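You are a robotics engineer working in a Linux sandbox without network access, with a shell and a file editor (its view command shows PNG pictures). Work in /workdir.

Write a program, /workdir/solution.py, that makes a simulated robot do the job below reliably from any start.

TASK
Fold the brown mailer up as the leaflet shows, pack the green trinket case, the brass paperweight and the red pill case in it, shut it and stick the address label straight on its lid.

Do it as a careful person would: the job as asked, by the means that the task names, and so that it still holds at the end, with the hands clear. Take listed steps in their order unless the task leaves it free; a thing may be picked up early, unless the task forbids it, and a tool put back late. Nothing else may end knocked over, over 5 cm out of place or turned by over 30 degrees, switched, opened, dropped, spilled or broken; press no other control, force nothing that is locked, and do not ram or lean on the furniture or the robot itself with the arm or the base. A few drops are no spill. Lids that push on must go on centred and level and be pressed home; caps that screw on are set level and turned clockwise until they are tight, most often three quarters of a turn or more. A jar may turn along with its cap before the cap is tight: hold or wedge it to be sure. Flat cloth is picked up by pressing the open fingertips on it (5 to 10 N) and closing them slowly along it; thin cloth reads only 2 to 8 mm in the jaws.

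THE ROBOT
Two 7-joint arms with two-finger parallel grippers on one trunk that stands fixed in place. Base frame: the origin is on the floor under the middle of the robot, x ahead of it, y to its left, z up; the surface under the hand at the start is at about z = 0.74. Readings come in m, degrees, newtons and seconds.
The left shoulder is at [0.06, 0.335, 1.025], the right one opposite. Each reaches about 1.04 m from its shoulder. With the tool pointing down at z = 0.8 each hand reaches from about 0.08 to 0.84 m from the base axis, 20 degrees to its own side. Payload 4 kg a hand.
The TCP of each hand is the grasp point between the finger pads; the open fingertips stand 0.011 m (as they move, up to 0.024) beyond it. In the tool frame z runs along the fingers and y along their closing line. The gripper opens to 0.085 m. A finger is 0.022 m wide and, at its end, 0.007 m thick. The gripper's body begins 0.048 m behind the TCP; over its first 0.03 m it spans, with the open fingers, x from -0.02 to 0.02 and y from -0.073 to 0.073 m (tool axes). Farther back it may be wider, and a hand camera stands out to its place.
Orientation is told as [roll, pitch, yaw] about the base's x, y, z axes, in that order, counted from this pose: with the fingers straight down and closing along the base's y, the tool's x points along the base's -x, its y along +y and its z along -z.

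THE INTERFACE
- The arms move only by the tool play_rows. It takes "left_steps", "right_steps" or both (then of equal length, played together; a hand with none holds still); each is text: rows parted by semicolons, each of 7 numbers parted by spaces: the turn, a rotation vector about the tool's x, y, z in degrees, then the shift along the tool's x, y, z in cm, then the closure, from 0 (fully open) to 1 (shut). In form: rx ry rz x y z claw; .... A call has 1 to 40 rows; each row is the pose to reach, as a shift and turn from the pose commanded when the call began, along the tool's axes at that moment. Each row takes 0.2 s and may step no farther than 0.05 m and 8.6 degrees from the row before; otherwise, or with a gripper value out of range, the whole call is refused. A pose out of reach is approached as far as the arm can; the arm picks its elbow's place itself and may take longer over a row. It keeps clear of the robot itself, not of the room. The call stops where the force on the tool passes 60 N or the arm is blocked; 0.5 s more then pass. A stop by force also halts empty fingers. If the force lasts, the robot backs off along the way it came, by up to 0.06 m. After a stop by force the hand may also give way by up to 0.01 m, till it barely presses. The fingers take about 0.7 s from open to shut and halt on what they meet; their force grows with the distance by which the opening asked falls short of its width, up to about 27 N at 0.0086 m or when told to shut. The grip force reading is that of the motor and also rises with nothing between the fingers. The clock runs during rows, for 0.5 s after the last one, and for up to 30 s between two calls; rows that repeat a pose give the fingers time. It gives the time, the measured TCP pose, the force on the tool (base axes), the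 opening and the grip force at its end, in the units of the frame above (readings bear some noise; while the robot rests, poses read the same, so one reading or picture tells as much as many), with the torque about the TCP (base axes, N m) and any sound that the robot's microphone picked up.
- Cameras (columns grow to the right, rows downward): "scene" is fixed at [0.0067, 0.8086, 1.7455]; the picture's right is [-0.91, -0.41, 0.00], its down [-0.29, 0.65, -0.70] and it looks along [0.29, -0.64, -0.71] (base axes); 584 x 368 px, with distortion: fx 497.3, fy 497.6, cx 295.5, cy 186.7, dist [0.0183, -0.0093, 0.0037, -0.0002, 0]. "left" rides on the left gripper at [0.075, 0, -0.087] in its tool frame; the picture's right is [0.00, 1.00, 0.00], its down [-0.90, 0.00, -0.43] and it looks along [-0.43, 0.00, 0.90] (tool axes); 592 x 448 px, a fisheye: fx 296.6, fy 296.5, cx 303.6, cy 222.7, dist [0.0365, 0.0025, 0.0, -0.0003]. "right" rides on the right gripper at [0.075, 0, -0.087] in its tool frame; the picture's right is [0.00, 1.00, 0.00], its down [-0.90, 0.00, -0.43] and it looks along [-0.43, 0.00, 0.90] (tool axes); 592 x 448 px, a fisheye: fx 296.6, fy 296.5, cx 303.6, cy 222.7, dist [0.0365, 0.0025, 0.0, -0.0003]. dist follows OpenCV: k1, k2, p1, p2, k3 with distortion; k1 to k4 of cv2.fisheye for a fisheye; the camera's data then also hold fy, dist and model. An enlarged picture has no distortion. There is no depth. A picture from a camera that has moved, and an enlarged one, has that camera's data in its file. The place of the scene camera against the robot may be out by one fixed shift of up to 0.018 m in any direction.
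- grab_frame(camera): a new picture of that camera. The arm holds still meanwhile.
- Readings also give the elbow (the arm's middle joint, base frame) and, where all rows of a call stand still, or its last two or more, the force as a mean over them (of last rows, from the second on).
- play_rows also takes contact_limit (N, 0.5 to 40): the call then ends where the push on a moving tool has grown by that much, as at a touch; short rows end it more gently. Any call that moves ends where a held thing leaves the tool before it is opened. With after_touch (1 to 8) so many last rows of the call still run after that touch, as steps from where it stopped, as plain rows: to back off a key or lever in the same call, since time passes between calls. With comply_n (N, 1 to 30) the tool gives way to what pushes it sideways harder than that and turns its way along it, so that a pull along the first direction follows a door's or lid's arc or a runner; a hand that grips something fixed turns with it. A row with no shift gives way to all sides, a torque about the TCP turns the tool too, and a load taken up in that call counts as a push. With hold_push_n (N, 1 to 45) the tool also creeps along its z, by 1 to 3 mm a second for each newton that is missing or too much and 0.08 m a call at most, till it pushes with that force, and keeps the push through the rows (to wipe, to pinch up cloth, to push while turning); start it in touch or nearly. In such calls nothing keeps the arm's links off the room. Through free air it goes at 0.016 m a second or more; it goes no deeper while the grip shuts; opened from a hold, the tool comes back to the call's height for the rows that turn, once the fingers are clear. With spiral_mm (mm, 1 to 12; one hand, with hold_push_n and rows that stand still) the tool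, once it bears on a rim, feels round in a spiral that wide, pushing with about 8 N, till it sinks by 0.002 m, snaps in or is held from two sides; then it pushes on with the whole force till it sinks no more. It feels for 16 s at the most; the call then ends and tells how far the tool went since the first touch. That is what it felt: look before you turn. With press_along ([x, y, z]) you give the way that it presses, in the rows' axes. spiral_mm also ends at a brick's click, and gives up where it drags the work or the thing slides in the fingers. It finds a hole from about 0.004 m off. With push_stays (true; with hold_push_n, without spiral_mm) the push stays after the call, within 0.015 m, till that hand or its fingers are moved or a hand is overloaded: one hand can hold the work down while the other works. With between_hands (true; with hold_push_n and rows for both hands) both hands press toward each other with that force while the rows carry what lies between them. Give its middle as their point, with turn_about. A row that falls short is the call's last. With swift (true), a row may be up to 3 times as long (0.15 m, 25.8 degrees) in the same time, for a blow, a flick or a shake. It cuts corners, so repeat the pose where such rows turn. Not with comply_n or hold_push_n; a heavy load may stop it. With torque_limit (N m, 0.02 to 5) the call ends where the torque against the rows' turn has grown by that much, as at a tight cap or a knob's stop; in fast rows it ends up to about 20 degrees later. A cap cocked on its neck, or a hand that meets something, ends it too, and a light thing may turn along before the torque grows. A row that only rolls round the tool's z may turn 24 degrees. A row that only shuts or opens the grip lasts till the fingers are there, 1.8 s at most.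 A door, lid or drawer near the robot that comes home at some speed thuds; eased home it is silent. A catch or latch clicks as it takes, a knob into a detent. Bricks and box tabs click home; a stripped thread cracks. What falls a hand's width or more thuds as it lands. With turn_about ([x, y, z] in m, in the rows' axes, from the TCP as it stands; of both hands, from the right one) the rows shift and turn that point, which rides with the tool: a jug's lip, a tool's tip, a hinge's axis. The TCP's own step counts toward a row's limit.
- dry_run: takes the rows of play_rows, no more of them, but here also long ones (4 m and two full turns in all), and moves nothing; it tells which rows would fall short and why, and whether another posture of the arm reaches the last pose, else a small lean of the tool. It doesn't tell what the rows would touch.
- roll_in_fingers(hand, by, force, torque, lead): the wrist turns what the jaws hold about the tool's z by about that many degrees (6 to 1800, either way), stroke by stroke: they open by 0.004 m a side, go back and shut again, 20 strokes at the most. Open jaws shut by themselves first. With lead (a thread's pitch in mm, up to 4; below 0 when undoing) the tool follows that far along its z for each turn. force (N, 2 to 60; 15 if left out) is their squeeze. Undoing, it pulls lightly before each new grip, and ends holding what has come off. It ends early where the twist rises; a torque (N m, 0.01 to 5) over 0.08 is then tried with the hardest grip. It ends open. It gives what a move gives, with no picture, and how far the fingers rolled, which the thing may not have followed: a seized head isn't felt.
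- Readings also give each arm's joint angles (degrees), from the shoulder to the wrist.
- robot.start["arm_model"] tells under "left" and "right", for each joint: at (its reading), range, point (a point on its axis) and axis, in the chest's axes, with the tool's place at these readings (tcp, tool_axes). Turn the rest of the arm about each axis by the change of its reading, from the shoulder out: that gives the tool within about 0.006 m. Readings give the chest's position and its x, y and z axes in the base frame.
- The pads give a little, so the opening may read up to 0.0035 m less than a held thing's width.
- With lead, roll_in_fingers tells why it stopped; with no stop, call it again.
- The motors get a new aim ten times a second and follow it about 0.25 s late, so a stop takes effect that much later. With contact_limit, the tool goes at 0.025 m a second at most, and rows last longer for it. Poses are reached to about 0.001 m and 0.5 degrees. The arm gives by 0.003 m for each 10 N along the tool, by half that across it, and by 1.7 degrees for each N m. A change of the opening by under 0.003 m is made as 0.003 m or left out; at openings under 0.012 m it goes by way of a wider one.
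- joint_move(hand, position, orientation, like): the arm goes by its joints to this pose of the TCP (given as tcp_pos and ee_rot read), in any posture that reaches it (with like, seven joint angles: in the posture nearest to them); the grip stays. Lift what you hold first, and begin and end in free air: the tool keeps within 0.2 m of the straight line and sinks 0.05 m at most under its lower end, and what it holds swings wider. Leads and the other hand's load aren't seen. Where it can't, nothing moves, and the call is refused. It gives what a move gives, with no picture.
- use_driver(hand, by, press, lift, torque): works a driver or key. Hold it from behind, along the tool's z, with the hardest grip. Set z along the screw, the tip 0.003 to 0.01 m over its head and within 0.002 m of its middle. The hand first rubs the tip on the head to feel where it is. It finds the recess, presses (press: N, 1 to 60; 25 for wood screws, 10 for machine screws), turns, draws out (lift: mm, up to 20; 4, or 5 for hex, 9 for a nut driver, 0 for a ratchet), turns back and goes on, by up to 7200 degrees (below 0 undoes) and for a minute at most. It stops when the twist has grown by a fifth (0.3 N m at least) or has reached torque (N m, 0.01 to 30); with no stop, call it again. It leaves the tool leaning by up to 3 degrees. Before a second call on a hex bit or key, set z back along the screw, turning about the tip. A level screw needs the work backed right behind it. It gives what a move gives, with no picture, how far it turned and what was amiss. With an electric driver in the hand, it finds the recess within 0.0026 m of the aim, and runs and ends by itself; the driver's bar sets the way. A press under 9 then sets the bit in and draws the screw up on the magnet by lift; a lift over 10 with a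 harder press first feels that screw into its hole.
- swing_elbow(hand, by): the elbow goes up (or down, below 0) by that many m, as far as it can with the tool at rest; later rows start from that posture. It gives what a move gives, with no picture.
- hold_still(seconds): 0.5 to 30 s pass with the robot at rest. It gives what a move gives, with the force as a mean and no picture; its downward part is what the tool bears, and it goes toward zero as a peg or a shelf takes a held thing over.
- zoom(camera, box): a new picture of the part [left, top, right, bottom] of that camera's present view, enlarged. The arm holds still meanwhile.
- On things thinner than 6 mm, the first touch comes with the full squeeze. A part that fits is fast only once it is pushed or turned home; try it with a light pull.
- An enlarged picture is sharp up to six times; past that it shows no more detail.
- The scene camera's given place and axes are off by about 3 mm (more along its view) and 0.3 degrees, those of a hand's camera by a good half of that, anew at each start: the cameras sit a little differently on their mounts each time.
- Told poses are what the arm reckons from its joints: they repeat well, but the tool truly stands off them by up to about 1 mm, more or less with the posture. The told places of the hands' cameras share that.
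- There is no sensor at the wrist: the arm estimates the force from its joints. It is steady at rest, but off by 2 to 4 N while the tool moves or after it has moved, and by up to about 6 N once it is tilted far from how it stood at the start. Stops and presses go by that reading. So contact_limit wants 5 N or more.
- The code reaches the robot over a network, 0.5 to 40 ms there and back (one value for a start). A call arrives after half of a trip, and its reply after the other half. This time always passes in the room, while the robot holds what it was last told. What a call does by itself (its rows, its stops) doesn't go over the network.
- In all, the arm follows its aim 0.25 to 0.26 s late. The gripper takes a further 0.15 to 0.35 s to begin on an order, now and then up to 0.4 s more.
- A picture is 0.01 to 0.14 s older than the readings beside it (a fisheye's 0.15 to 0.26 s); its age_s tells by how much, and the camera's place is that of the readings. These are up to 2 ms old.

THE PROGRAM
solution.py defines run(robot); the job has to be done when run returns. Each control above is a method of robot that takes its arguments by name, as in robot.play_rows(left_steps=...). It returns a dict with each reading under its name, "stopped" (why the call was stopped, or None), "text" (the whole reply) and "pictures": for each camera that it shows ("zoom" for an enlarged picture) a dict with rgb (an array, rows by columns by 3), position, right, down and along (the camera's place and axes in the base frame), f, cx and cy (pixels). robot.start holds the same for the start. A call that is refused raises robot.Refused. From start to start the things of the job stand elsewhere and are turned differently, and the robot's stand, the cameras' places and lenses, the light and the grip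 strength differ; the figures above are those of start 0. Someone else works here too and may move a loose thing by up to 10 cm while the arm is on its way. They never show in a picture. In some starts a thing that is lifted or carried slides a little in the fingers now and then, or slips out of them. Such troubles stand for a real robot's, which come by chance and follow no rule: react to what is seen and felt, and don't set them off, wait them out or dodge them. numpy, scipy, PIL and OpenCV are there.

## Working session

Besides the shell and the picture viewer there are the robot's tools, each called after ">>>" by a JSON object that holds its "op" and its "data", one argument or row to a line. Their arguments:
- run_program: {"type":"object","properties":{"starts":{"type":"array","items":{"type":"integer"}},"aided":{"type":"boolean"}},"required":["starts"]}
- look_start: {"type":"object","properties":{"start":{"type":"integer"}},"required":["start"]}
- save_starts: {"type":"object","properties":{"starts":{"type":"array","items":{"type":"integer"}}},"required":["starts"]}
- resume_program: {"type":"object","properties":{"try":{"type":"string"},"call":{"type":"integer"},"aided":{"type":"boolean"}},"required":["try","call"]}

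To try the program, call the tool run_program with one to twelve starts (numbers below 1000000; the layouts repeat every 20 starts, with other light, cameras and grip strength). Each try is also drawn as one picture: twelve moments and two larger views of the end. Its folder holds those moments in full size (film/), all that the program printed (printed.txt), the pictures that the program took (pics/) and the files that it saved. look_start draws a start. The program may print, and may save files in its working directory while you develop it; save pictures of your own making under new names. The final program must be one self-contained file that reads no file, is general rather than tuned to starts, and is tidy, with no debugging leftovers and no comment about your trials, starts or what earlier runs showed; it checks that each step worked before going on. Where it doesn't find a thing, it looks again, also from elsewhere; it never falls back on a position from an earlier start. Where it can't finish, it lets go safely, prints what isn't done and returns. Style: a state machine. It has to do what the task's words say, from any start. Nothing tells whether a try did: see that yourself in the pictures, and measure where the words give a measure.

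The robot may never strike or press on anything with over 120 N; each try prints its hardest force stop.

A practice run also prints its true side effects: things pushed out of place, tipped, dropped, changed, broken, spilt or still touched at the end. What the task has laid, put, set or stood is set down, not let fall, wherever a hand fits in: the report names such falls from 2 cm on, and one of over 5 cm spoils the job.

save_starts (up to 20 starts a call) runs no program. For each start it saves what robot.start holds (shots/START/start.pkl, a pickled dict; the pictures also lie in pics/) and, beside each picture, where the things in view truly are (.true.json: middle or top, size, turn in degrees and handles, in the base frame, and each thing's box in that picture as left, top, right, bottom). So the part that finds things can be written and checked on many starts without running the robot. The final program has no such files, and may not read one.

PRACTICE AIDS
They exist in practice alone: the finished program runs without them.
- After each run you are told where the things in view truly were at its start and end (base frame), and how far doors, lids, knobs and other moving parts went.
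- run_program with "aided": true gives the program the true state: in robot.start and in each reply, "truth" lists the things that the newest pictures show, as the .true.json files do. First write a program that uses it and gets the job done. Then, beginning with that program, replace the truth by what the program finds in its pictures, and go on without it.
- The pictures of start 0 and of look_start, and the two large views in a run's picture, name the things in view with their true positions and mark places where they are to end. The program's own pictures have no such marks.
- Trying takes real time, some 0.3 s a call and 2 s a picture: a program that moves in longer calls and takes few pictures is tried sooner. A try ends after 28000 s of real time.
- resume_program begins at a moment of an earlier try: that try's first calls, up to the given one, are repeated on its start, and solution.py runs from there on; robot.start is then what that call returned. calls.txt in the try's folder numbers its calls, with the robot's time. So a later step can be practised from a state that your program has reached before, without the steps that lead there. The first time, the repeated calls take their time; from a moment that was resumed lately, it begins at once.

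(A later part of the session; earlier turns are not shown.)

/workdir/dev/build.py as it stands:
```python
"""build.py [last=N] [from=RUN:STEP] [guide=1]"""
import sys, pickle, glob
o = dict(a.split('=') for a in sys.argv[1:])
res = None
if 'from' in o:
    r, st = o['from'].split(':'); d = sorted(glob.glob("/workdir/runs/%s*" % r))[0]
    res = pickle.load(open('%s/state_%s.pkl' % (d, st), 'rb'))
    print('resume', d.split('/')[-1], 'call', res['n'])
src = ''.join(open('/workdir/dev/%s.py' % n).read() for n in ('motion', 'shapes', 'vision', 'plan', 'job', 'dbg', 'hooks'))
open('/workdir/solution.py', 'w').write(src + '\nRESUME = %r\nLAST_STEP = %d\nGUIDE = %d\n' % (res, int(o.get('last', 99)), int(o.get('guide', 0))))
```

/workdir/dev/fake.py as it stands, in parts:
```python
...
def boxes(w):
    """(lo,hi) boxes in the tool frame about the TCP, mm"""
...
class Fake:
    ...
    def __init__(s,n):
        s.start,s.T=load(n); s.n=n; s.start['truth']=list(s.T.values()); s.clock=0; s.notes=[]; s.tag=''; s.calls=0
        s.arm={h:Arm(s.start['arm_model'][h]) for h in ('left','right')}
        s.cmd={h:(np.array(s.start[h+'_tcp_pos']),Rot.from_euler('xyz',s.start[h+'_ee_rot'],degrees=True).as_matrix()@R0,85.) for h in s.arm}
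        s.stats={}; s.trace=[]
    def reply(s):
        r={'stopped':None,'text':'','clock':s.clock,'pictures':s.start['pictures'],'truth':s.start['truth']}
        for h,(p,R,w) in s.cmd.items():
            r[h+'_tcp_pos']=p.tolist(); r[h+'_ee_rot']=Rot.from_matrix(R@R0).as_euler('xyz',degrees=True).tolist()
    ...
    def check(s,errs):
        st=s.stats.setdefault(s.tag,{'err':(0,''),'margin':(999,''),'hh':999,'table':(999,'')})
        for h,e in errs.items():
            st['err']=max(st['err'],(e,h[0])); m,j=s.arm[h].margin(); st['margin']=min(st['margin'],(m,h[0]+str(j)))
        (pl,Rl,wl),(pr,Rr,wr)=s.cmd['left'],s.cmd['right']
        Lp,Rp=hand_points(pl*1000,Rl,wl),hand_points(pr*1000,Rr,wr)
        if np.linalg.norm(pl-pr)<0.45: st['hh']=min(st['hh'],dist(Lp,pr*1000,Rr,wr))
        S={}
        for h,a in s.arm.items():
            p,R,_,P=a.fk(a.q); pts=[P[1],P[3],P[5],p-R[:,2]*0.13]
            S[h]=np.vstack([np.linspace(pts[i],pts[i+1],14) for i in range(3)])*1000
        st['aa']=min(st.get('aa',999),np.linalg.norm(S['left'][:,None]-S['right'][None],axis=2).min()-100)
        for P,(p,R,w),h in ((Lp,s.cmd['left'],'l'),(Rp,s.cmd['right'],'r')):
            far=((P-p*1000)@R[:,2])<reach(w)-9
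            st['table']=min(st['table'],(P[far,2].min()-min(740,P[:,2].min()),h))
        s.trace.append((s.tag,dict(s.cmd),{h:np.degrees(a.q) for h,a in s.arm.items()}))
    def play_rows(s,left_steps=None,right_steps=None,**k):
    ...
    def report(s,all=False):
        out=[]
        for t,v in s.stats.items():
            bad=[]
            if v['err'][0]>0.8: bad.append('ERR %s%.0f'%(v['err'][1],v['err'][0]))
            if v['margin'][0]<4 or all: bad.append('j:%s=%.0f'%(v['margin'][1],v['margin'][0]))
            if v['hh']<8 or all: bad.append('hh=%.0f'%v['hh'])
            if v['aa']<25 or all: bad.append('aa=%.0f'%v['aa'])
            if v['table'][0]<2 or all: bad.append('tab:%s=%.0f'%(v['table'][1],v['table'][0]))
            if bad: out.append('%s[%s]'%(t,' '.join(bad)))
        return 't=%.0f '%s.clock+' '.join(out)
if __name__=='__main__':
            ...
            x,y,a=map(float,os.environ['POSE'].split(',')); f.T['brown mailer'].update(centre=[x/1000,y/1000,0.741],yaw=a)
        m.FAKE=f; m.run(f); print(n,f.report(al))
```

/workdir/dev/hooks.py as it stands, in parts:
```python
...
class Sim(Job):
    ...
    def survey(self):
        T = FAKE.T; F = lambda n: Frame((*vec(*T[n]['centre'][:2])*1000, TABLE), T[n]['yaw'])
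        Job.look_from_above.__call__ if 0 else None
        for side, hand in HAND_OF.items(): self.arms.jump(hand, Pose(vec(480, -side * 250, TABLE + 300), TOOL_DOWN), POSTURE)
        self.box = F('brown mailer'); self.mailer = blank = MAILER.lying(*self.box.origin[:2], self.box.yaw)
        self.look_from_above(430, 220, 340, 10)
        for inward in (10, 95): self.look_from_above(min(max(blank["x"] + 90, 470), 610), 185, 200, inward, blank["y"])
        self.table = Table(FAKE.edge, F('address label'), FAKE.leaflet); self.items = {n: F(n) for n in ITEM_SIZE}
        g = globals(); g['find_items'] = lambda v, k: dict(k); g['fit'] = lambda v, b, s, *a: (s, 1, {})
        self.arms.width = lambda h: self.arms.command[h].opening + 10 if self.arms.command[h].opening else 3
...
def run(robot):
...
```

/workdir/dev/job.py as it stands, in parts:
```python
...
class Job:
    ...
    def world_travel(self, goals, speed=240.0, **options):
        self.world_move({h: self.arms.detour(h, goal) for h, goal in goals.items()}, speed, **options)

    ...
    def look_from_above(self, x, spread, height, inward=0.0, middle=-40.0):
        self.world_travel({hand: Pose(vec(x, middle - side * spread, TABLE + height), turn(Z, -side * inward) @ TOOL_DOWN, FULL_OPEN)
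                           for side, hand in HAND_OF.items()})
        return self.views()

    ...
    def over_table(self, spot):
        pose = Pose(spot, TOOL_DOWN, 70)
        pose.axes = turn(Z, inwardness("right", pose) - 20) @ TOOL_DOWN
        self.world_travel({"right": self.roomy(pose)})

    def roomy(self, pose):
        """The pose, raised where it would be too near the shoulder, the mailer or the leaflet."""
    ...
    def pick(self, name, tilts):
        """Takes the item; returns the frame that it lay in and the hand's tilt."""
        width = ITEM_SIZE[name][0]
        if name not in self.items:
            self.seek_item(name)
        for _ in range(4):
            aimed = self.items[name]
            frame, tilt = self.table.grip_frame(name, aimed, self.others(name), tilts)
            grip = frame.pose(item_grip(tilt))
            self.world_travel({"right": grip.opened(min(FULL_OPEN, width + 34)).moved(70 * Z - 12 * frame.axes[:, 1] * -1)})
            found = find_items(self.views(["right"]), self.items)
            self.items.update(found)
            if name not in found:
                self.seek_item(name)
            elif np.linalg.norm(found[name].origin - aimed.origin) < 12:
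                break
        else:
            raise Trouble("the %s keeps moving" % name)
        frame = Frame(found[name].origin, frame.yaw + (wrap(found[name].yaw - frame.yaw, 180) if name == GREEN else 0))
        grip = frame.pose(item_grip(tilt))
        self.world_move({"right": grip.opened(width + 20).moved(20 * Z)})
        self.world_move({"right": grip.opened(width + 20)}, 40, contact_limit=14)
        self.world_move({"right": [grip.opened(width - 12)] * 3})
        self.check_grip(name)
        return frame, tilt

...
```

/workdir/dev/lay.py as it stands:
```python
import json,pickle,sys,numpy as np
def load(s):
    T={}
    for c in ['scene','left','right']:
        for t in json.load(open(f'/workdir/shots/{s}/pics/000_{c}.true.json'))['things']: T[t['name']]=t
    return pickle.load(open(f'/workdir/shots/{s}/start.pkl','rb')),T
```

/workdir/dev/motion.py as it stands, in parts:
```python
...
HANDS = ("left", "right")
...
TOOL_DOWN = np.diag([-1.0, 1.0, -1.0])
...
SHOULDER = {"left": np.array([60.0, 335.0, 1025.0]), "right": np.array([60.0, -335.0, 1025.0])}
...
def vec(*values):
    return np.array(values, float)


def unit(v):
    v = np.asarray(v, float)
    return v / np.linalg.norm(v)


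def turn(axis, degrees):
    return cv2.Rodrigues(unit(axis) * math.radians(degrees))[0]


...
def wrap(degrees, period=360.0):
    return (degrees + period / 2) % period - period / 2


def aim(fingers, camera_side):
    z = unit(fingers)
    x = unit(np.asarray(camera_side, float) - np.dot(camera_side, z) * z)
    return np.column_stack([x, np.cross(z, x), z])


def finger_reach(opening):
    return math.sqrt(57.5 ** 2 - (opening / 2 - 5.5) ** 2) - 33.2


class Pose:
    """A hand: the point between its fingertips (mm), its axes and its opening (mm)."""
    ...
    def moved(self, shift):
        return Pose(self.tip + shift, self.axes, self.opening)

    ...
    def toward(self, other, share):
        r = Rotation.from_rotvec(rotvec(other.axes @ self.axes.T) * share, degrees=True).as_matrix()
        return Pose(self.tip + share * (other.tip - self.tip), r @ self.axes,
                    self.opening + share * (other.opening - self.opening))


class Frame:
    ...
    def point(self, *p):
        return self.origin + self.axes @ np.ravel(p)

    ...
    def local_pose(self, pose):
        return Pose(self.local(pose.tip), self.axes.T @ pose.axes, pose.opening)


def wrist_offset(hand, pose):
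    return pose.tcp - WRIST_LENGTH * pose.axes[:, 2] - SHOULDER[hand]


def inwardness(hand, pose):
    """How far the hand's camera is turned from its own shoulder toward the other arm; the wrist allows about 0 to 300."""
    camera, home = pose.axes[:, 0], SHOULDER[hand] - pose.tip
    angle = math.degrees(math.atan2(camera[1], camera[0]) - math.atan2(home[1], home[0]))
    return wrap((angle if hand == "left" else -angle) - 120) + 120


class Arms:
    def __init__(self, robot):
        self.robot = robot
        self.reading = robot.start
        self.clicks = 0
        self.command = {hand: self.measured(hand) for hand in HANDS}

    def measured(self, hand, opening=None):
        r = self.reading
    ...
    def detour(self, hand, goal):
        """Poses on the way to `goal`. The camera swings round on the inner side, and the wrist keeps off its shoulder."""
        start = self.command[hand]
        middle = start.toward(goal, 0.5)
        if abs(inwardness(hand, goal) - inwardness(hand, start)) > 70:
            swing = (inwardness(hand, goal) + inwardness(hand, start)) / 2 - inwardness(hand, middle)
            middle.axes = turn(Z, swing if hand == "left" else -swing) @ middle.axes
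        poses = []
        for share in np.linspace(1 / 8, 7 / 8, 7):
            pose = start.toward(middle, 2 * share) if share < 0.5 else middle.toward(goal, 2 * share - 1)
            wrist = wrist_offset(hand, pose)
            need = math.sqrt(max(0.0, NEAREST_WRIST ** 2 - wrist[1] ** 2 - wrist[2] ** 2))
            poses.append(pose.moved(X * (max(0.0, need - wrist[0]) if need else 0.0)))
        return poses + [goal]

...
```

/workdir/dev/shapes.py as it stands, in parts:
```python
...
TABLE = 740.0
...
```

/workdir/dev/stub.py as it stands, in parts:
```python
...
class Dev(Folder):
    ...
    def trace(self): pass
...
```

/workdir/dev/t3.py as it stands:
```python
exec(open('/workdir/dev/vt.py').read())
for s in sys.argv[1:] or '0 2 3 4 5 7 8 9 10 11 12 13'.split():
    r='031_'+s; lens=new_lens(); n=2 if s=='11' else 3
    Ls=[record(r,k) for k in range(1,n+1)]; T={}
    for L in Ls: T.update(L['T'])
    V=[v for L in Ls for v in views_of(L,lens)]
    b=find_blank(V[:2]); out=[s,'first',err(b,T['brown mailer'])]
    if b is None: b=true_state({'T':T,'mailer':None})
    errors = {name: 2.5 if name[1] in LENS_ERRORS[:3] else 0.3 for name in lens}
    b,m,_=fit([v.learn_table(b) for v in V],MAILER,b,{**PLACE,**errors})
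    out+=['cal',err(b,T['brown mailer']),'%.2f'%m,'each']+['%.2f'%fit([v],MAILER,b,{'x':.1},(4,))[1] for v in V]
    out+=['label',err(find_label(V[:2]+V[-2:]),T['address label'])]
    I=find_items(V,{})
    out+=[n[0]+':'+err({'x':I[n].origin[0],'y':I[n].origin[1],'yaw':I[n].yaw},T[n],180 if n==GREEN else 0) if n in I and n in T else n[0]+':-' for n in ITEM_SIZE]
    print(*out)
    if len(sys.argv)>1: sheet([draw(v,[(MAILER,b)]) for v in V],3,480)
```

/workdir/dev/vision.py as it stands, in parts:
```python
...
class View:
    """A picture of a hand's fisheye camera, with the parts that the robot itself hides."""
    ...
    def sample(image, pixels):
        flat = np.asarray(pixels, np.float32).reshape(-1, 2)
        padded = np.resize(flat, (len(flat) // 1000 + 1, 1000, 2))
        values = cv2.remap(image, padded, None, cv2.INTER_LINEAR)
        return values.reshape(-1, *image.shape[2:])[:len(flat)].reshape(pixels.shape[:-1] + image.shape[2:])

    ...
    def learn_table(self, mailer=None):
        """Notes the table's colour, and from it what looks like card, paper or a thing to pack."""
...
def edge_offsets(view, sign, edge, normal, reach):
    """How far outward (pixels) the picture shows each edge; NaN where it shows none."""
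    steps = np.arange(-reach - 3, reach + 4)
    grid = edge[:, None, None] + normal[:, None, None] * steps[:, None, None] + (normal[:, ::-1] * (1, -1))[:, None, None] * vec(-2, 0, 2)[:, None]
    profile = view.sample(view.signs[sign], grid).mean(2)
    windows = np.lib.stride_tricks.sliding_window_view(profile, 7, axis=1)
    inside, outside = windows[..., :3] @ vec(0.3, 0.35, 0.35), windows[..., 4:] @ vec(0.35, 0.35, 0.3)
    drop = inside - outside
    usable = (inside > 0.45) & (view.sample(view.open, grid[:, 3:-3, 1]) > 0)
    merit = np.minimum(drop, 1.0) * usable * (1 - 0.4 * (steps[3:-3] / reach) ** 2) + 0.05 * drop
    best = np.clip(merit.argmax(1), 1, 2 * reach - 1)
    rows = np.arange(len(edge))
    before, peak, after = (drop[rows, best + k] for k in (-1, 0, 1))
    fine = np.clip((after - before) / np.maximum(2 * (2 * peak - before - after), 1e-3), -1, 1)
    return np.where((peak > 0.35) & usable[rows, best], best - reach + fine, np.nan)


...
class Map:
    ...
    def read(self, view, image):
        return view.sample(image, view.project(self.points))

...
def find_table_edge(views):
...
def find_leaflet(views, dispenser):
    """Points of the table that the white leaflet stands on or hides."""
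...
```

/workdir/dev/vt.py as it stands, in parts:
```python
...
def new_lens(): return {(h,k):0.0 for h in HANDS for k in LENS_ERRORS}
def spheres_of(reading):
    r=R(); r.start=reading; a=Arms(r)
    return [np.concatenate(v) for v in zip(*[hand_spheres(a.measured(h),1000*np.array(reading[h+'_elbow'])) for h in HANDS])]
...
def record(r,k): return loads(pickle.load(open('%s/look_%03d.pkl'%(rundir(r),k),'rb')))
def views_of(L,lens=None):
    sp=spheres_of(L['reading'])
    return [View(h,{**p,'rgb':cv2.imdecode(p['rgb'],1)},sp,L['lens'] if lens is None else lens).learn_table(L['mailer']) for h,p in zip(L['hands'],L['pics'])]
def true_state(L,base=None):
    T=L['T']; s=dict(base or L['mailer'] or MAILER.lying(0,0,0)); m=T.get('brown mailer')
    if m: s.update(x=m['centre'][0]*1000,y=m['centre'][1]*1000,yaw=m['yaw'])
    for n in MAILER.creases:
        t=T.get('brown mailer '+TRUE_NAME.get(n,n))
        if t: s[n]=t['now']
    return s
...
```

View /workdir/v.png

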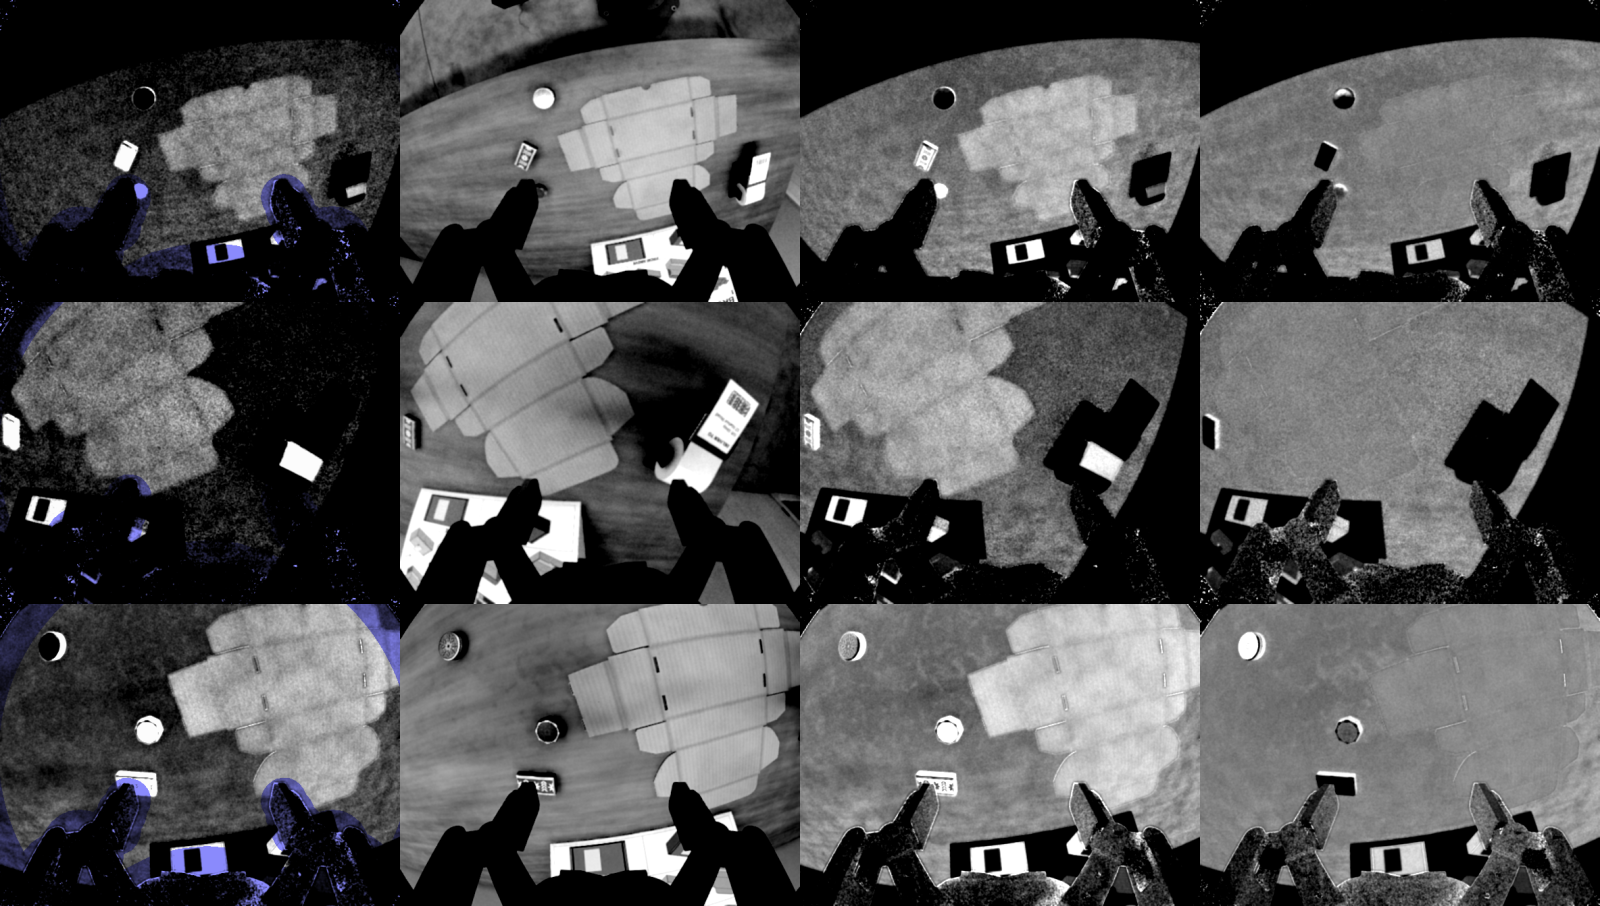

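```bash
cd /workdir; python3 - <<'E'
p='dev/vision.py'; s=open(p).read()
a=s.index('    profile = view.sample(view.signs[sign], grid).mean(2)'); b=s.index('    merit = np.minimum')
s=s[:a]+'''
    def sides(image):
        windows = np.lib.stride_tricks.sliding_window_view(view.sample(image, grid).mean(2), 7, axis=1)
        return windows[..., :3] @ vec(0.3, 0.35, 0.35), windows[..., 4:] @ vec(0.35, 0.35, 0.3)

    inside, outside = sides(view.signs[sign])
    drop = 0.55 * (inside - outside) + 0.75 * np.tanh(np.abs(np.subtract(*sides(view.relative[..., 2]))) / 0.25)
    usable = (inside > 0.25) & (inside > outside) & (view.sample(view.open, grid[:, 3:-3, 1]) > 0)
'''+s[b:]
s=s.replace("return np.where((peak > 0.35) & usable[rows, best]","return np.where((peak > 0.4) & usable[rows, best]")
open(p,'w').write(s)
E
python3 dev/t3.py
```

```text
0 first 1,1,-0.2 cal 1,-0,-0.2 0.98 each 0.97 1.00 0.98 0.99 0.97 0.96 label 1,-2,0.9 g:-1,-0,0.1 b:1,0 r:-1,1
2 first -0,-1,0.5 cal -0,1,0.6 0.98 each 0.99 1.00 0.96 0.98 0.96 0.98 label -0,1,0.8 g:-1,0,0.7 b:0,3 r:1,1
3 first -1,-2,-0.7 cal -0,0,-0.6 0.97 each 0.97 0.98 0.99 0.98 0.88 0.98 label -0,0,0.1 g:0,-0,1.0 b:-3,1 r:-0,0
4 first -1,1,0.2 cal -1,1,0.5 0.99 each 1.00 0.99 0.98 0.98 0.99 0.97 label -1,0,-0.2 g:-0,1,0.2 b:0,1 r:1,0
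5 first -1,-1,-0.3 cal -0,1,-0.1 0.97 each 0.98 0.99 0.99 0.95 0.93 0.98 label -1,1,0.5 g:2,1,1.2 b:- r:-2,2
7 first 1,2,-0.4 cal 0,1,-0.5 0.98 each 0.98 0.99 0.99 0.99 0.96 1.00 label 0,1,0.0 g:1,0,0.0 b:0,2 r:2,-2
8 first -0,1,0.3 cal 0,-0,0.3 0.98 each 0.99 0.98 0.96 0.98 0.99 0.99 label 1,-0,-0.2 g:-1,-0,-0.8 b:-1,2 r:-1,-1
9 first 1,-2,0.3 cal 1,-0,0.1 0.99 each 0.98 0.99 0.99 0.98 0.99 0.99 label 1,0,0.9 g:-0,1,0.6 b:0,4 r:-
10 first 1,-3,-0.0 cal 0,-1,0.1 0.97 each 1.00 0.99 0.93 0.98 0.88 0.99 label -0,-0,0.6 g:1,-2,-0.0 b:-0,1 r:0,-4
11 first -1,-2,-0.4 cal 1,-1,-0.4 0.99 each 0.99 0.98 0.99 0.98 label 0,-1,-0.3 g:-0,-3,0.2 b:-2,2 r:-2,-3
12 first -0,-1,-0.2 cal -0,1,-0.2 0.96 each 0.96 0.95 0.97 0.97 0.97 0.98 label -1,0,0.6 g:-0,1,-0.4 b:-0,3 r:-0,1
13 first -1,-1,-0.5 cal 1,0,-0.6 0.98 each 0.98 1.00 0.96 0.98 0.99 0.99 label 2,-0,0.2 g:-1,-1,-0.5 b:-2,1 r:0,-1
```

```bash
cd /workdir
cat > dev/t4.py <<'E'
exec(open('/workdir/dev/vt.py').read())
from lay import load
out={}
for s in range(20):
    st,T=load(s); lens=new_lens()
    if glob.glob('/workdir/runs/031_start%d'%s):
        V=[v for k in range(1,3 if s==11 else 4) for v in views_of(record('031_%d'%s,k),lens)]
    else:
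        sp=spheres_of(st); V=[View(h,st['pictures'][h],sp,lens).learn_table() for h in HANDS]
    b=true_state({'T':T,'mailer':None}); V=[v.learn_table(b) for v in V]
    l=T['address label']; lf=Frame((*vec(*l['centre'][:2])*1000,TABLE),l['yaw'])
    e=find_table_edge(V); P=find_leaflet(V,lf.point(0,60,0)); out[s]=(e,P)
    near=P[P[:,0]<P[:,0].min(initial=9999)+70]
    print(s,e,len(P),(near[:,0].min(),near[:,1].min(),near[:,1].max()) if len(P) else '', T.get('mailer leaflet',{}).get('centre'),T.get('mailer leaflet',{}).get('size'), 'blank',np.int32([b['x'],b['y'],b['yaw']]),'label',np.int32([*lf.origin[:2],lf.yaw]))
pickle.dump(out,open('/workdir/dev/tables.pkl','wb'))
E
python3 dev/t4.py | sed 's/np.float64//g'
```

```text
0 280.5 2217 ((720.0), (-240.0), (216.0)) None None blank [448 -10 -55] label [ 493  333 -107]
1 280.5 236 ((792.0), (-248.0), (152.0)) None None blank [406 -52 -90] label [468 310 -89]
2 280.5 1610 ((744.0), (-152.0), (240.0)) None None blank [436  76 -61] label [350 400 -94]
3 229.5 2279 ((696.0), (-64.0), (360.0)) [0.811, 0.137, 0.873] [0.42, 0.193, 0.265] blank [332  47 -92] label [465 299 -53]
4 229.5 1974 ((760.0), (-200.0), (328.0)) None None blank [432 124 -81] label [354 390 -62]
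5 328.5 630 ((824.0), (-200.0), (176.0)) None None blank [472 -53 -66] label [396 278 -77]
6 277.5 718 ((744.0), (-408.0), (16.0)) None None blank [388  25 -86] label [ 563  235 -112]
7 331.5 1158 ((824.0), (-48.0), (384.0)) None None blank [498 -60 -53] label [611 217 -60]
8 280.5 1170 ((736.0), (80.0), (312.0)) None None blank [413 182 -90] label [483 411 -97]
9 331.5 476 ((832.0), (-264.0), (168.0)) None None blank [556  16 -83] label [ 634  314 -105]
10 379.5 0  None None blank [ 538   -6 -101] label [642 188 -64]
11 328.5 655 ((864.0), (-320.0), (64.0)) None None blank [ 536 -157  -85] label [652 113 -88]
12 331.5 504 ((816.0), (40.0), (208.0)) None None blank [ 473   -4 -103] label [ 642  205 -120]
13 328.5 523 ((872.0), (-360.0), (0.0)) None None blank [565  31 -83] label [ 605  348 -113]
14 328.5 198 ((800.0), (-56.0), (136.0)) None None blank [ 450   23 -109] label [635 259 -77]
15 None 489 ((776.0), (-368.0), (16.0)) None None blank [482  16 -90] label [564 278 -63]
16 283.5 0  None None blank [486 -59 -73] label [563 251 -73]
17 280.5 334 ((760.0), (-256.0), (16.0)) None None blank [465 -30 -80] label [ 355  284 -108]
18 328.5 88 ((768.0), (400.0), (480.0)) None None blank [475  24 -68] label [646 291 -83]
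19 277.5 172 ((736.0), (-288.0), (-232.0)) None None blank [436 -73 -59] label [ 495  230 -105]
```

```bash
cd /workdir; python3 - <<'E'
p='dev/fake.py'; s=open(p).read()
s=s.replace("        s.stats={}; s.trace=[]\n","""        s.stats={}; s.trace=[]
        e,s.leaflet=pickle.load(open('/workdir/dev/tables.pkl','rb'))[n]; s.edge=e or 280.
        if n==18: s.leaflet=s.leaflet[:0]
""")
s=s.replace("return 't=%.0f '%s.clock+' '.join(out)","return 't=%.0f '%s.clock+' '.join(s.notes+out)")
s=s.replace("m.FAKE=f; m.run(f); print(n,f.report(al))","""m.FAKE=f
        try: m.run(f)
        except m.Trouble as e: f.notes.append('TROUBLE %s %s'%(f.tag,e))
        print(n,f.report(al),flush=True); pickle.dump((f.trace,f.boxes),open('trace%d.pkl'%n,'wb'))""")
s=s.replace("s.stats={}; s.trace=[]\n","s.stats={}; s.trace=[]; s.boxes=[]\n")
s=s.replace("        s.trace.append(","        s.boxes.append((s.job.box.origin,s.job.box.yaw)); s.trace.append(")
open(p,'w').write(s)
p='dev/hooks.py'; s=open(p).read()
s=s.replace("        Job.look_from_above.__call__ if 0 else None\n","")
open(p,'w').write(s)
E
python3 dev/build.py; time python3 dev/fake.py 17
```

```text
17 t=457 (470,-60,-85) (510,-140,-85) 2front_[hh=8] 4back_w[ERR r23 j:r4=0] 9side_w[j:r4=3] 13wing[j:l7=2] 14wing[j:l7=2] 15shut_l[ERR l11 j:l4=0] 16press_[j:l7=0] 17take_l[j:l7=0]
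real	0m16.723s
user	0m16.475s
sys	0m0.444s
```

```bash
cd /workdir; (python3 dev/fake.py 0 1 2 3 4 5 6 7 8 9 > /tmp/f1.txt 2>&1 &  python3 dev/fake.py 10 11 12 13 14 15 16 18 19 > /tmp/f2.txt 2>&1; wait); cat /tmp/f1.txt /tmp/f2.txt | cut -c1-330
```

```text
0 t=459 (450,-60,-85) (510,-100,-85) 2front_[hh=8] 4back_w[ERR r19 j:r4=0] 13wing[j:l7=3] 14wing[j:l7=4]
1 t=458 (470,-60,-85) (510,-90,-85) 2front_[hh=8] 4back_w[ERR r23 j:r4=0] 13wing[j:l7=3]
2 t=463 (460,-60,-85) (510,-90,-85) 1make_r[j:l7=0] 2front_[hh=8] 4back_w[ERR r19 j:r4=0] 13wing[j:l7=3]
3 t=463 (440,-210,-95) (510,-100,-85) 1make_r[j:l7=2] 2front_[hh=8] 13wing[j:l7=3] 14wing[j:l7=4] 18stick_[ERR r7 j:r4=0]
4 t=464 (470,-60,-85) (510,-90,-85) 2front_[hh=8] 4back_w[ERR r23 j:r4=0] 13wing[j:l7=2] 18stick_[ERR r8 j:r4=0]
5 t=462 (470,-60,-85) (510,-100,-85) 2front_[hh=8] 4back_w[ERR r23 j:r4=0] 13wing[j:l7=3] 14wing[j:l7=4] 17take_l[j:r5=0] 18stick_[ERR r6 j:r4=0]
6 t=460 (440,-60,-85) (490,-160,-85) 2front_[hh=8] 4back_w[ERR r14 j:r6=0] 6ears[j:r7=1] 9side_w[ERR r4 j:r4=0] 14wing[j:l7=2] 15shut_l[ERR l10 j:l4=0] 16press_[j:l7=0] 17take_l[j:l7=0]
7 t=458 (480,-60,-85) (510,-140,-75) 2front_[hh=8] 4back_w[ERR r30 j:r3=0] 6ears[ERR r1 j:r7=0] 7ears[j:l4=3] 9side_w[j:r7=1] 13wing[j:r7=0] 14wing[j:l7=0] 15shut_l[ERR l4 j:l4=0] 16press_[j:l7=0] 17take_l[j:l7=1]
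8 t=467 (470,-60,-85) (510,-90,-85) 2front_[hh=8] 4back_w[ERR r23 j:r4=0] 13wing[j:l7=3] 17take_l[ERR r12 j:r4=0] 18stick_[ERR r2 j:r4=0]
9 t=457 (480,-60,-85) (510,-90,-85) 2front_[hh=8] 4back_w[ERR r30 j:r3=0] 13wing[j:l7=3] 17take_l[ERR r32 j:r3=0] 18stick_[ERR r23 j:r3=0]
10 t=447 (470,-60,-85) (510,-90,-75) 2front_[hh=8] 4back_w[ERR r23 j:r4=0] 6ears[j:r7=0] 7ears[j:l4=0] 13wing[j:l7=1] 17take_l[j:r2=4]
11 t=426 (470,-120,-85) (500,-100,-75) 2front_[hh=8] 4back_w[ERR r19 j:r4=0] 6ears[j:r7=0] 7ears[ERR l2 j:l4=0] 8side_w[j:l7=2] 13wing[j:l7=0]
12 t=459 (480,-90,-85) (510,-110,-75) 2front_[hh=8] 4back_w[ERR r26 j:r4=0] 6ears[j:r7=0] 7ears[j:l4=1] 13wing[j:l7=0] 14wing[j:l7=2] 17take_l[ERR r8 j:r4=0] 18stick_[ERR r1 j:r4=0]
13 t=459 (470,-60,-85) (510,-90,-85) 2front_[hh=8] 4back_w[ERR r23 j:r4=0] 13wing[j:l7=3] 17take_l[ERR r31 j:r3=0] 18stick_[ERR r22 j:r3=0]
14 t=460 (470,-60,-85) (510,-140,-85) 2front_[hh=8] 4back_w[ERR r23 j:r4=0] 9side_w[j:r4=3] 14wing[j:l7=2] 15shut_l[ERR l11 j:l4=0] 16press_[j:l7=0] 17take_l[ERR r18 j:r3=0] 18stick_[ERR r9 j:r3=0]
15 t=459 (470,-60,-85) (510,-120,-85) 2front_[hh=8] 4back_w[ERR r23 j:r4=0] 13wing[j:l7=3] 14wing[j:l7=3] 15shut_l[ERR l5 j:l4=0] 16press_[j:l7=1] 17take_l[j:r2=0] 18stick_[ERR r3 j:r4=0]
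16 t=458 (470,-60,-85) (510,-140,-85) 2front_[hh=8] 4back_w[ERR r23 j:r4=0] 9side_w[j:r4=3] 13wing[j:l7=2] 14wing[j:l7=2] 15shut_l[ERR l11 j:l4=0] 16press_[j:l7=1] 17take_l[ERR r11 j:r2=0] 18stick_[j:r4=1]
18 t=459 (470,-60,-85) (520,-100,-85) 2front_[hh=8] 4back_w[ERR r23 j:r4=0] 13wing[j:l7=3] 14wing[j:l7=3] 15shut_l[ERR l3 j:l4=0] 16press_[j:l7=0] 17take_l[ERR r30 j:r3=0] 18stick_[ERR r21 j:r3=0]
19 t=460 (450,-80,-90) (490,-170,-95) 2front_[hh=8] 4back_w[ERR r31 j:r4=0] 9side_w[ERR r8 j:r4=0] 14wing[j:l7=2] 15shut_l[ERR l20 j:l4=0] 16press_[j:l7=1] 17take_l[j:l7=1]
```

```bash
cd /workdir; cat > dev/tr.py <<'E'
"""tr.py layout steptag hand [every] : rows of a fake trace in the box frame"""
exec(open('/workdir/dev/vt.py').read())
tr,bx=pickle.load(open('/tmp/fk/trace%s.pkl'%sys.argv[1],'rb')); h=[x for x in HANDS if x[0]==sys.argv[3]][0]; ev=int(sys.argv[4]) if len(sys.argv)>4 else 6
last=None; k=0
for (tag,cmd,q),(o,yaw) in zip(tr,bx):
    if not tag.startswith(sys.argv[2]): continue
    p,Rm,w=cmd[h]; P=Pose(p*1000+Rm[:,2]*finger_reach(w),Rm,w)
    if last is not None and np.allclose(P.tip,last.tip,atol=.5) and np.allclose(P.axes,last.axes,atol=.01): continue
    last=P; k+=1
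    if k%ev: continue
    L=Frame(o,yaw).local_pose(P)
    print(k,np.int32(L.tip),'z',L.axes[:,2],'x',L.axes[:,0],'wr%.0f in%.0f'%(np.linalg.norm(wrist_offset(h,P)),inwardness(h,P)),np.int32(q[h]))
E
python3 dev/tr.py 1 4back r 5; python3 - <<'E'
import sys; sys.path.insert(0,'/workdir/dev')
from lay import load
print(load(1)[0]['arm_model']['right']['range'])
E
```

```text
5 [175 182  72] z [ 0.3 -0.1 -1. ] x [-0.6 -0.8 -0.1] wr671 in44 [  7  63 -31  48  39  85 113]
10 [172 182  69] z [ 0.4 -0.3 -0.9] x [-0.9 -0.2 -0.3] wr751 in81 [ 19  83 -11   2  30 117  91]
15 [169 182  66] z [ 0.  -0.5 -0.9] x [-0.9  0.4 -0.3] wr793 in119 [ 10  84 -48   2  47 117  56]
20 [166 182  64] z [-0.5 -0.4 -0.8] x [-0.5  0.9 -0.1] wr740 in156 [  -1   87 -140    2  109  116   26]
25 [151 182  51] z [-0.8  0.  -0.6] x [ 0.  1. -0.] wr638 in188 [ -22  112 -144   58   91  102  -23]
30 [115 174  45] z [-0.8  0.1 -0.5] x [-0.   1.   0.2] wr589 in191 [ -28  120 -138   73   88   89  -18]
35 [119 135  98] z [-0.9  0.2 -0.2] x [-0.   0.7  0.7] wr540 in191 [ -44  125 -123   85   67   69   16]
40 [120  76 126] z [-1.   0.1 -0. ] x [-0.   0.2  1. ] wr554 in193 [ -50  123 -111   81   42   71   66]
45 [120  21 122] z [-1.  -0.1 -0. ] x [-0.  -0.3  1. ] wr564 in15 [ -50  117 -102   79   33   79  100]
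50 [119  -7 109] z [-1.  -0.2 -0.2] x [-0.  -0.6  0.8] wr553 in16 [-50 112 -99  81  33  80 116]
55 [119 -25  97] z [-0.9 -0.2 -0.3] x [-0.  -0.7  0.7] wr537 in16 [-51 111 -98  85  37  80 123]
60 [117 -48  72] z [-0.9 -0.2 -0.4] x [ 0.  -0.9  0.5] wr495 in17 [-53 109 -99  94  47  77 131]
65 [119 -18 102] z [-0.9 -0.2 -0.2] x [-0.  -0.7  0.8] wr542 in17 [-51 111 -98  84  35  79 121]
70 [120  -1 114] z [-1.  -0.2 -0.1] x [ 0.  -0.5  0.9] wr551 in15 [-52 112 -95  82  29  77 115]
75 [120  58 128] z [-1.  -0.1  0. ] x [0. 0. 1.] wr574 in277 [-50 110 -90  76  17  71  94]
80 [196  56 128] z [-1.   0.  -0.1] x [-0.1 -0.   1. ] wr569 in83 [-59 106 -89  77  19  72  93]
85 [201  29 132] z [-0.7  0.5 -0.5] x [-0.5  0.   0.9] wr347 in97 [-75  78 -75 123  38  13  70]
90 [204   7 135] z [-0.6  0.5 -0.6] x [-0.8 -0.2  0.6] wr323 in80 [-73  63 -75 128  50  12  69]
95 [207 -10 138] z [-0.6  0.2 -0.8] x [-0.7 -0.7  0.3] wr411 in48 [-65  72 -91 111  48  52  98]
[[-175.0, 175.0], [-126.0, 126.0], [-175.0, 175.0], [2.0, 145.0], [-175.0, 175.0], [-117.0, 117.0], [-175.0, 175.0]]
```

```bash
cd /workdir; python3 - <<'E'
p='dev/motion.py'; s=open(p).read()
a=s.index('def inwardness'); b=s.index('class Arms')
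s=s[:a]+'''def oriented(hand, tip, fingers, inward, opening=0.0):
    """The pose whose camera is turned by `inward` from its own shoulder toward the other arm; the wrist allows 0 to 300."""
    home = unit((SHOULDER[hand] - tip) * (1, 1, 0))
    camera = turn(Z, inward if hand == "left" else -inward) @ home
    halfway = unit(unit(fingers) - Z)
    return Pose(tip, aim(fingers, camera - 2 * (camera @ halfway) * halfway), opening)


def inwardness(hand, pose):
    plain = oriented(hand, pose.tip, pose.axes[:, 2], 0).axes
    roll = math.degrees(math.atan2(pose.axes[:, 0] @ plain[:, 1], pose.axes[:, 0] @ plain[:, 0]))
    return wrap((-roll if hand == "left" else roll) - 120) + 120


'''+s[b:]
a=s.index('        middle = start.toward(goal, 0.5)'); b=s.index('            wrist = wrist_offset(hand, pose)')
s=s[:a]+'''        ends = np.array([[*p.tip, *p.axes[:, 2], inwardness(hand, p), p.opening] for p in (start, goal)])
        poses = []
        for row in np.linspace(*ends, 9)[1:-1]:
            pose = oriented(hand, row[:3], row[3:6], *row[6:])
'''+s[b:]
open(p,'w').write(s)
p='dev/job.py'; s=open(p).read()
s=s.replace('''        pose = Pose(spot, TOOL_DOWN, 70)
        pose.axes = turn(Z, inwardness("right", pose) - 20) @ TOOL_DOWN
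        self.world_travel({"right": self.roomy(pose)})
''','''        self.world_travel({"right": self.roomy(oriented("right", spot, -Z, 20, 70))})
''')
s=s.replace(".moved(70 * Z - 12 * frame.axes[:, 1] * -1)",".moved(70 * Z + 12 * frame.axes[:, 1])")
open(p,'w').write(s)
E
python3 - <<'E'
exec(open('/workdir/dev/vt.py').read())
for h in HANDS:
    for z in (-Z,vec(1,.3,-.5),vec(0,-1,0)):
        print([round(inwardness(h,oriented(h,vec(500,0,800),z,a))) for a in (-20,0,90,200,290)])
    print(oriented(h,vec(500,SHOULDER[h][1],800),-Z,90).axes[:,0],oriented(h,vec(500,SHOULDER[h][1],800),X,0).axes[:,0])
E
python3 dev/build.py; python3 dev/fake.py 1 17; python3 dev/tr.py 17 15shut l 6;  python3 dev/tr.py 17 14wing l 6
```

```text
[-20, 0, 90, 200, 290]
[-20, 0, 90, 200, 290]
[-20, 0, 90, 200, 290]
[-0. -1.  0.] [ 0.  0. -1.]
[-20, 0, 90, 200, 290]
[-20, 0, 90, 200, 290]
[-20, 0, 90, 200, 290]
[-0.  1.  0.] [ 0.  0. -1.]
1 t=458 (470,-60,-85) (510,-90,-85) 2front_[hh=8] 13wing[j:l7=3]
17 t=456 (470,-60,-85) (510,-140,-85) 2front_[hh=8] 6ears[j:r7=1] 9side_w[j:r4=3] 13wing[j:l7=2] 14wing[j:l7=2] 15shut_l[ERR l11 j:l4=0] 16press_[j:l7=0] 17take_l[j:l7=0]
6 [-174   -6  243] z [ 0.3  0.1 -0.9] x [ 0.5 -0.9  0.1] wr513 in71 [ -1  25 -41  92   7  51 106]
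12 [-85  40 251] z [ 0.1 -0.  -1. ] x [ 0.9 -0.4  0.1] wr674 in111 [ 27  45 -23  48  12  86  63]
18 [-20  66 187] z [ 0.  0. -1.] x [1. 0. 0.] wr715 in136 [ 55  73 108  30 -95 111  61]
24 [-20  70 179] z [-0.   0.7 -0.7] x [1. 0. 0.] wr561 in136 [ 89  95 125  84 -89  79  77]
30 [-20  84 158] z [-0.  1. -0.] x [1. 0. 0.] wr531 in135 [101 125 119  91 -71  41  40]
36 [-20  -9 176] z [-0.   1.  -0.2] x [1. 0. 0.] wr500 in141 [115 111 109  98 -63  42  47]
42 [-20 -28 214] z [-0.   0.7 -0.7] x [1. 0. 0.] wr536 in142 [107  77 105  90 -61  61  68]
48 [-20  13 219] z [ 0.   0.1 -1. ] x [1. 0. 0.] wr675 in139 [ 70  62  85  50 -62  97  66]
54 [-20  -2 147] z [ 0.  0. -1.] x [1. 0. 0.] wr664 in141 [ 69  66  80  54 -65  95  69]
60 [-20 -36 116] z [ 0.  0. -1.] x [1. 0. 0.] wr629 in143 [ 77  67  81  65 -65  89  71]
66 [-20 -22  84] z [ 0.   0.4 -0.9] x [1. 0. 0.] wr567 in142 [ 92  73  88  82 -67  69  73]
72 [-20 -45  60] z [-0.   0.6 -0.8] x [1. 0. 0.] wr525 in144 [103  81  90  92 -71  57  70]
78 [-65 -77 111] z [-0.   0.6 -0.8] x [1. 0. 0.] wr477 in144 [111  77  95 103 -67  57  75]
6 [-211  -27  158] z [ 0.5  0.1 -0.9] x [ 0.3 -1.   0.1] wr423 in55 [ -7  26 -33 110 -15  31 149]
12 [-190   35  132] z [ 0.8  0.  -0.6] x [ 0.1 -1.   0. ] wr444 in40 [-33  58 -60 105  -5  23 171]
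18 [-130   79  105] z [ 0.8  0.  -0.5] x [ 0. -1. -0.] wr496 in38 [-29  75 -69  95  17  23 160]
24 [-79  27 105] z [ 0.8  0.  -0.5] x [ 0. -1. -0.] wr459 in45 [-23  72 -65 102  16  11 155]
30 [-104  -12  105] z [ 0.8  0.  -0.5] x [ 0. -1. -0.] wr414 in46 [-26  70 -65 112  17   6 155]
36 [-215  -34  214] z [ 0.5  0.3 -0.8] x [ 0.2 -1.  -0.2] wr368 in45 [-34  23 -66 120   5  17 139]
```

```bash
cd /workdir; cat > dev/tr.py <<'E'
"""tr.py layout [steptag hand every] : rows of a fake trace in the box frame (only layout: worst row of each step and hand)"""
exec(open('/workdir/dev/vt.py').read())
tr,bx=pickle.load(open('/tmp/fk/trace%s.pkl'%sys.argv[1],'rb')); A=sys.argv[2:]
LIM=np.array([[-175,175],[-126,126],[-175,175],[2,145],[-175,175],[-117,117],[-175,175]])
def row(h,cmd,q,o,yaw):
    p,Rm,w=cmd[h]; P=Pose(p*1000+Rm[:,2]*finger_reach(w),Rm,w); L=Frame(o,yaw).local_pose(P)
    return P,'%s z%s x%s wr%.0f in%.0f %s'%(np.int32(L.tip),L.axes[:,2],L.axes[:,0],np.linalg.norm(wrist_offset(h,P)),inwardness(h,P),np.int32(q[h]))
if not A:
    worst={}
    for (tag,cmd,q),b in zip(tr,bx):
        for h in HANDS:
            m=np.minimum(q[h]-LIM[:,0],LIM[:,1]-q[h]).min()
            if m<worst.get((tag,h),(5,))[0]: worst[tag,h]=m,row(h,cmd,q,*b)[1]
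    for (tag,h),v in worst.items(): print(tag,h[0],v[1])
else:
    h=[x for x in HANDS if x[0]==A[1]][0]; last=None; k=0
    for (tag,cmd,q),b in zip(tr,bx):
        if not tag.startswith(A[0]): continue
        P,t=row(h,cmd,q,*b)
        if last is not None and np.allclose(P.tip,last.tip,atol=.5) and np.allclose(P.axes,last.axes,atol=.01): continue
        last=P; k+=1
        if k%int(A[2])==0: print(k,t)
E
python3 dev/fake.py 7 19 9; for i in 17 7 19 9; do python3 dev/tr.py $i; done
```

```text
7 t=458 (480,-60,-85) (510,-140,-75) 2front_[hh=8] 6ears[ERR r1 j:r7=0] 7ears[j:l4=3] 9side_w[j:r7=1] 13wing[j:r7=0] 14wing[j:l7=0] 15shut_l[ERR l4 j:l4=0] 16press_[j:l7=1] 17take_l[j:l7=1]
19 t=459 (450,-80,-90) (490,-170,-95) 2front_[hh=8] 9side_w[ERR r8 j:r4=0] 13wing[j:l7=4] 14wing[j:l7=2] 15shut_l[ERR l20 j:l4=0] 16press_[j:l7=1] 17take_l[j:l7=1]
9 t=457 (480,-60,-85) (510,-90,-85) 2front_[hh=8] 13wing[j:l7=3] 17take_l[ERR r32 j:r3=0] 18stick_[ERR r23 j:r3=0]
6ears r [173 117  64] z[-0.7 -0.  -0.7] x[ 0. -1.  0.] wr635 in-2 [-42  87 -85  59  41  80 173]
9side_w r [99  0 83] z[-0.   0.7 -0.7] x[ 0.  -0.7 -0.7] wr252 in7 [-30  71 -83 142 123  85  67]
13wing l [-215  -34  214] z[ 0.5  0.3 -0.8] x[ 0.2 -1.  -0.2] wr368 in45 [-21  15 -46 121 -29  20 172]
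14wing l [-185   50  130] z[ 0.8  0.  -0.5] x[ 0. -1. -0.] wr460 in36 [-36  69 -66 102   3  24 172]
15shut_l l [-20  71 243] z[ 0.  -0.1 -1. ] x[1. 0. 0.] wr759 in136 [ 40  66  66   2 -68 113  45]
16press_ l [-175  -31  139] z[ 0.4  0.1 -0.9] x[ 0.5 -0.9  0.1] wr439 in71 [ 66  36  63 110 -65  59 174]
17take_l l [-204  -33  142] z[ 0.5  0.  -0.9] x[ 0.3 -0.9  0.1] wr423 in59 [ 21  24   6 112 -46  40 174]
6ears r [173 118  65] z[-0.7 -0.  -0.7] x[ 0. -1.  0.] wr690 in-10 [ -22  102 -143   40   95  113  175]
7ears l [-174 -118   65] z[ 0.7  0.  -0.7] x[ 0. -1.  0.] wr258 in64 [ -4  46 -40 141  14 -28 131]
9side_w r [189  22  11] z[-0.8 -0.  -0.6] x[ 0. -1. -0.] wr633 in-13 [ -42  109 -118   60   70  102  173]
13wing r [174  95 126] z[-0.8  0.  -0.5] x[ 0. -1. -0.] wr697 in-10 [ -26  101 -140   35   77  114  175]
13wing l [-215  -34  214] z[ 0.5  0.3 -0.8] x[ 0.2 -1.  -0.2] wr330 in59 [ 24   5  -3 129 -46  16 172]
14wing l [-200    5  136] z[ 0.6  0.  -0.8] x[ 0.2 -1.   0.1] wr370 in62 [-18  33 -42 120 -40  14 174]
15shut_l l [-20  71 243] z[ 0.  -0.1 -1. ] x[1. 0. 0.] wr746 in145 [  40   66  100    2 -102  115   35]
16press_ l [-185  -24  139] z[ 0.4  0.  -0.9] x[ 0.3 -0.9  0.1] wr411 in74 [ 64  30  55 115 -64  52 174]
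17take_l l [-198   -7  144] z[ 0.4 -0.  -0.9] x[ 0.3 -0.9  0.1] wr421 in71 [ 59  29  52 113 -61  53 173]
17take_l r [-262  143   80] z[-0.8  0.6 -0.1] x[-0.6 -0.8 -0. ] wr471 in63 [-19 121 -95 100 143  19  67]
9side_w r [96 18 34] z[-0.1  0.7 -0.7] x[-0.  -0.7 -0.7] wr227 in15 [-29  89 -85 145 131 105  61]
13wing l [-215  -34  214] z[ 0.5  0.3 -0.8] x[ 0.2 -1.  -0.2] wr409 in37 [-21  23 -49 113 -18  25 171]
14wing l [-185   50  130] z[ 0.8  0.  -0.5] x[ 0. -1. -0.] wr523 in28 [-28  73 -68  89   8  38 172]
15shut_l l [-41  61 245] z[ 0. -0. -1.] x[ 1.  -0.1  0. ] wr748 in121 [  43   66  103    2 -105  114   59]
16press_ l [-175  -31  139] z[ 0.4  0.1 -0.9] x[ 0.5 -0.9  0.1] wr475 in62 [ 56  34  46 102 -57  57 174]
17take_l l [-201  -28  142] z[ 0.5  0.  -0.9] x[ 0.3 -0.9  0.1] wr470 in51 [ 20  29   2 102 -39  45 173]
6ears r [173 118  64] z[-0.7 -0.  -0.7] x[ 0. -1.  0.] wr621 in3 [-39  85 -82  63  39  74 170]
13wing l [-215  -34  214] z[ 0.5  0.3 -0.8] x[ 0.2 -1.  -0.2] wr358 in40 [-42  19 -61 122 -21  22 172]
14wing l [-185   50  130] z[ 0.8  0.  -0.5] x[ 0. -1. -0.] wr462 in31 [-43  71 -69 102   9  30 170]
17take_l r [-233  163  205] z[-0.3  0.  -1. ] x[-0.4 -0.9  0.1] wr748 in60 [ 33  73 -98   2  83  95 121]
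18stick_ r [-269  180  213] z[-0.3  0.  -1. ] x[-0.4 -0.9  0.1] wr785 in62 [  37   73 -175    2  161   94  118]
```

```bash
cd /workdir; grep -oh "{#[^}]*}" runs/0[0-3]*/log.txt | sed -E 's/#[0-9]+ //; s/[-0-9.]+/N/g' | sort | uniq -c | sort -rn | cut -c1-260 | head -24; grep -h "reach" runs/*/calls.txt | head -3 | cut -c1-600
```

```text
(no output)
```

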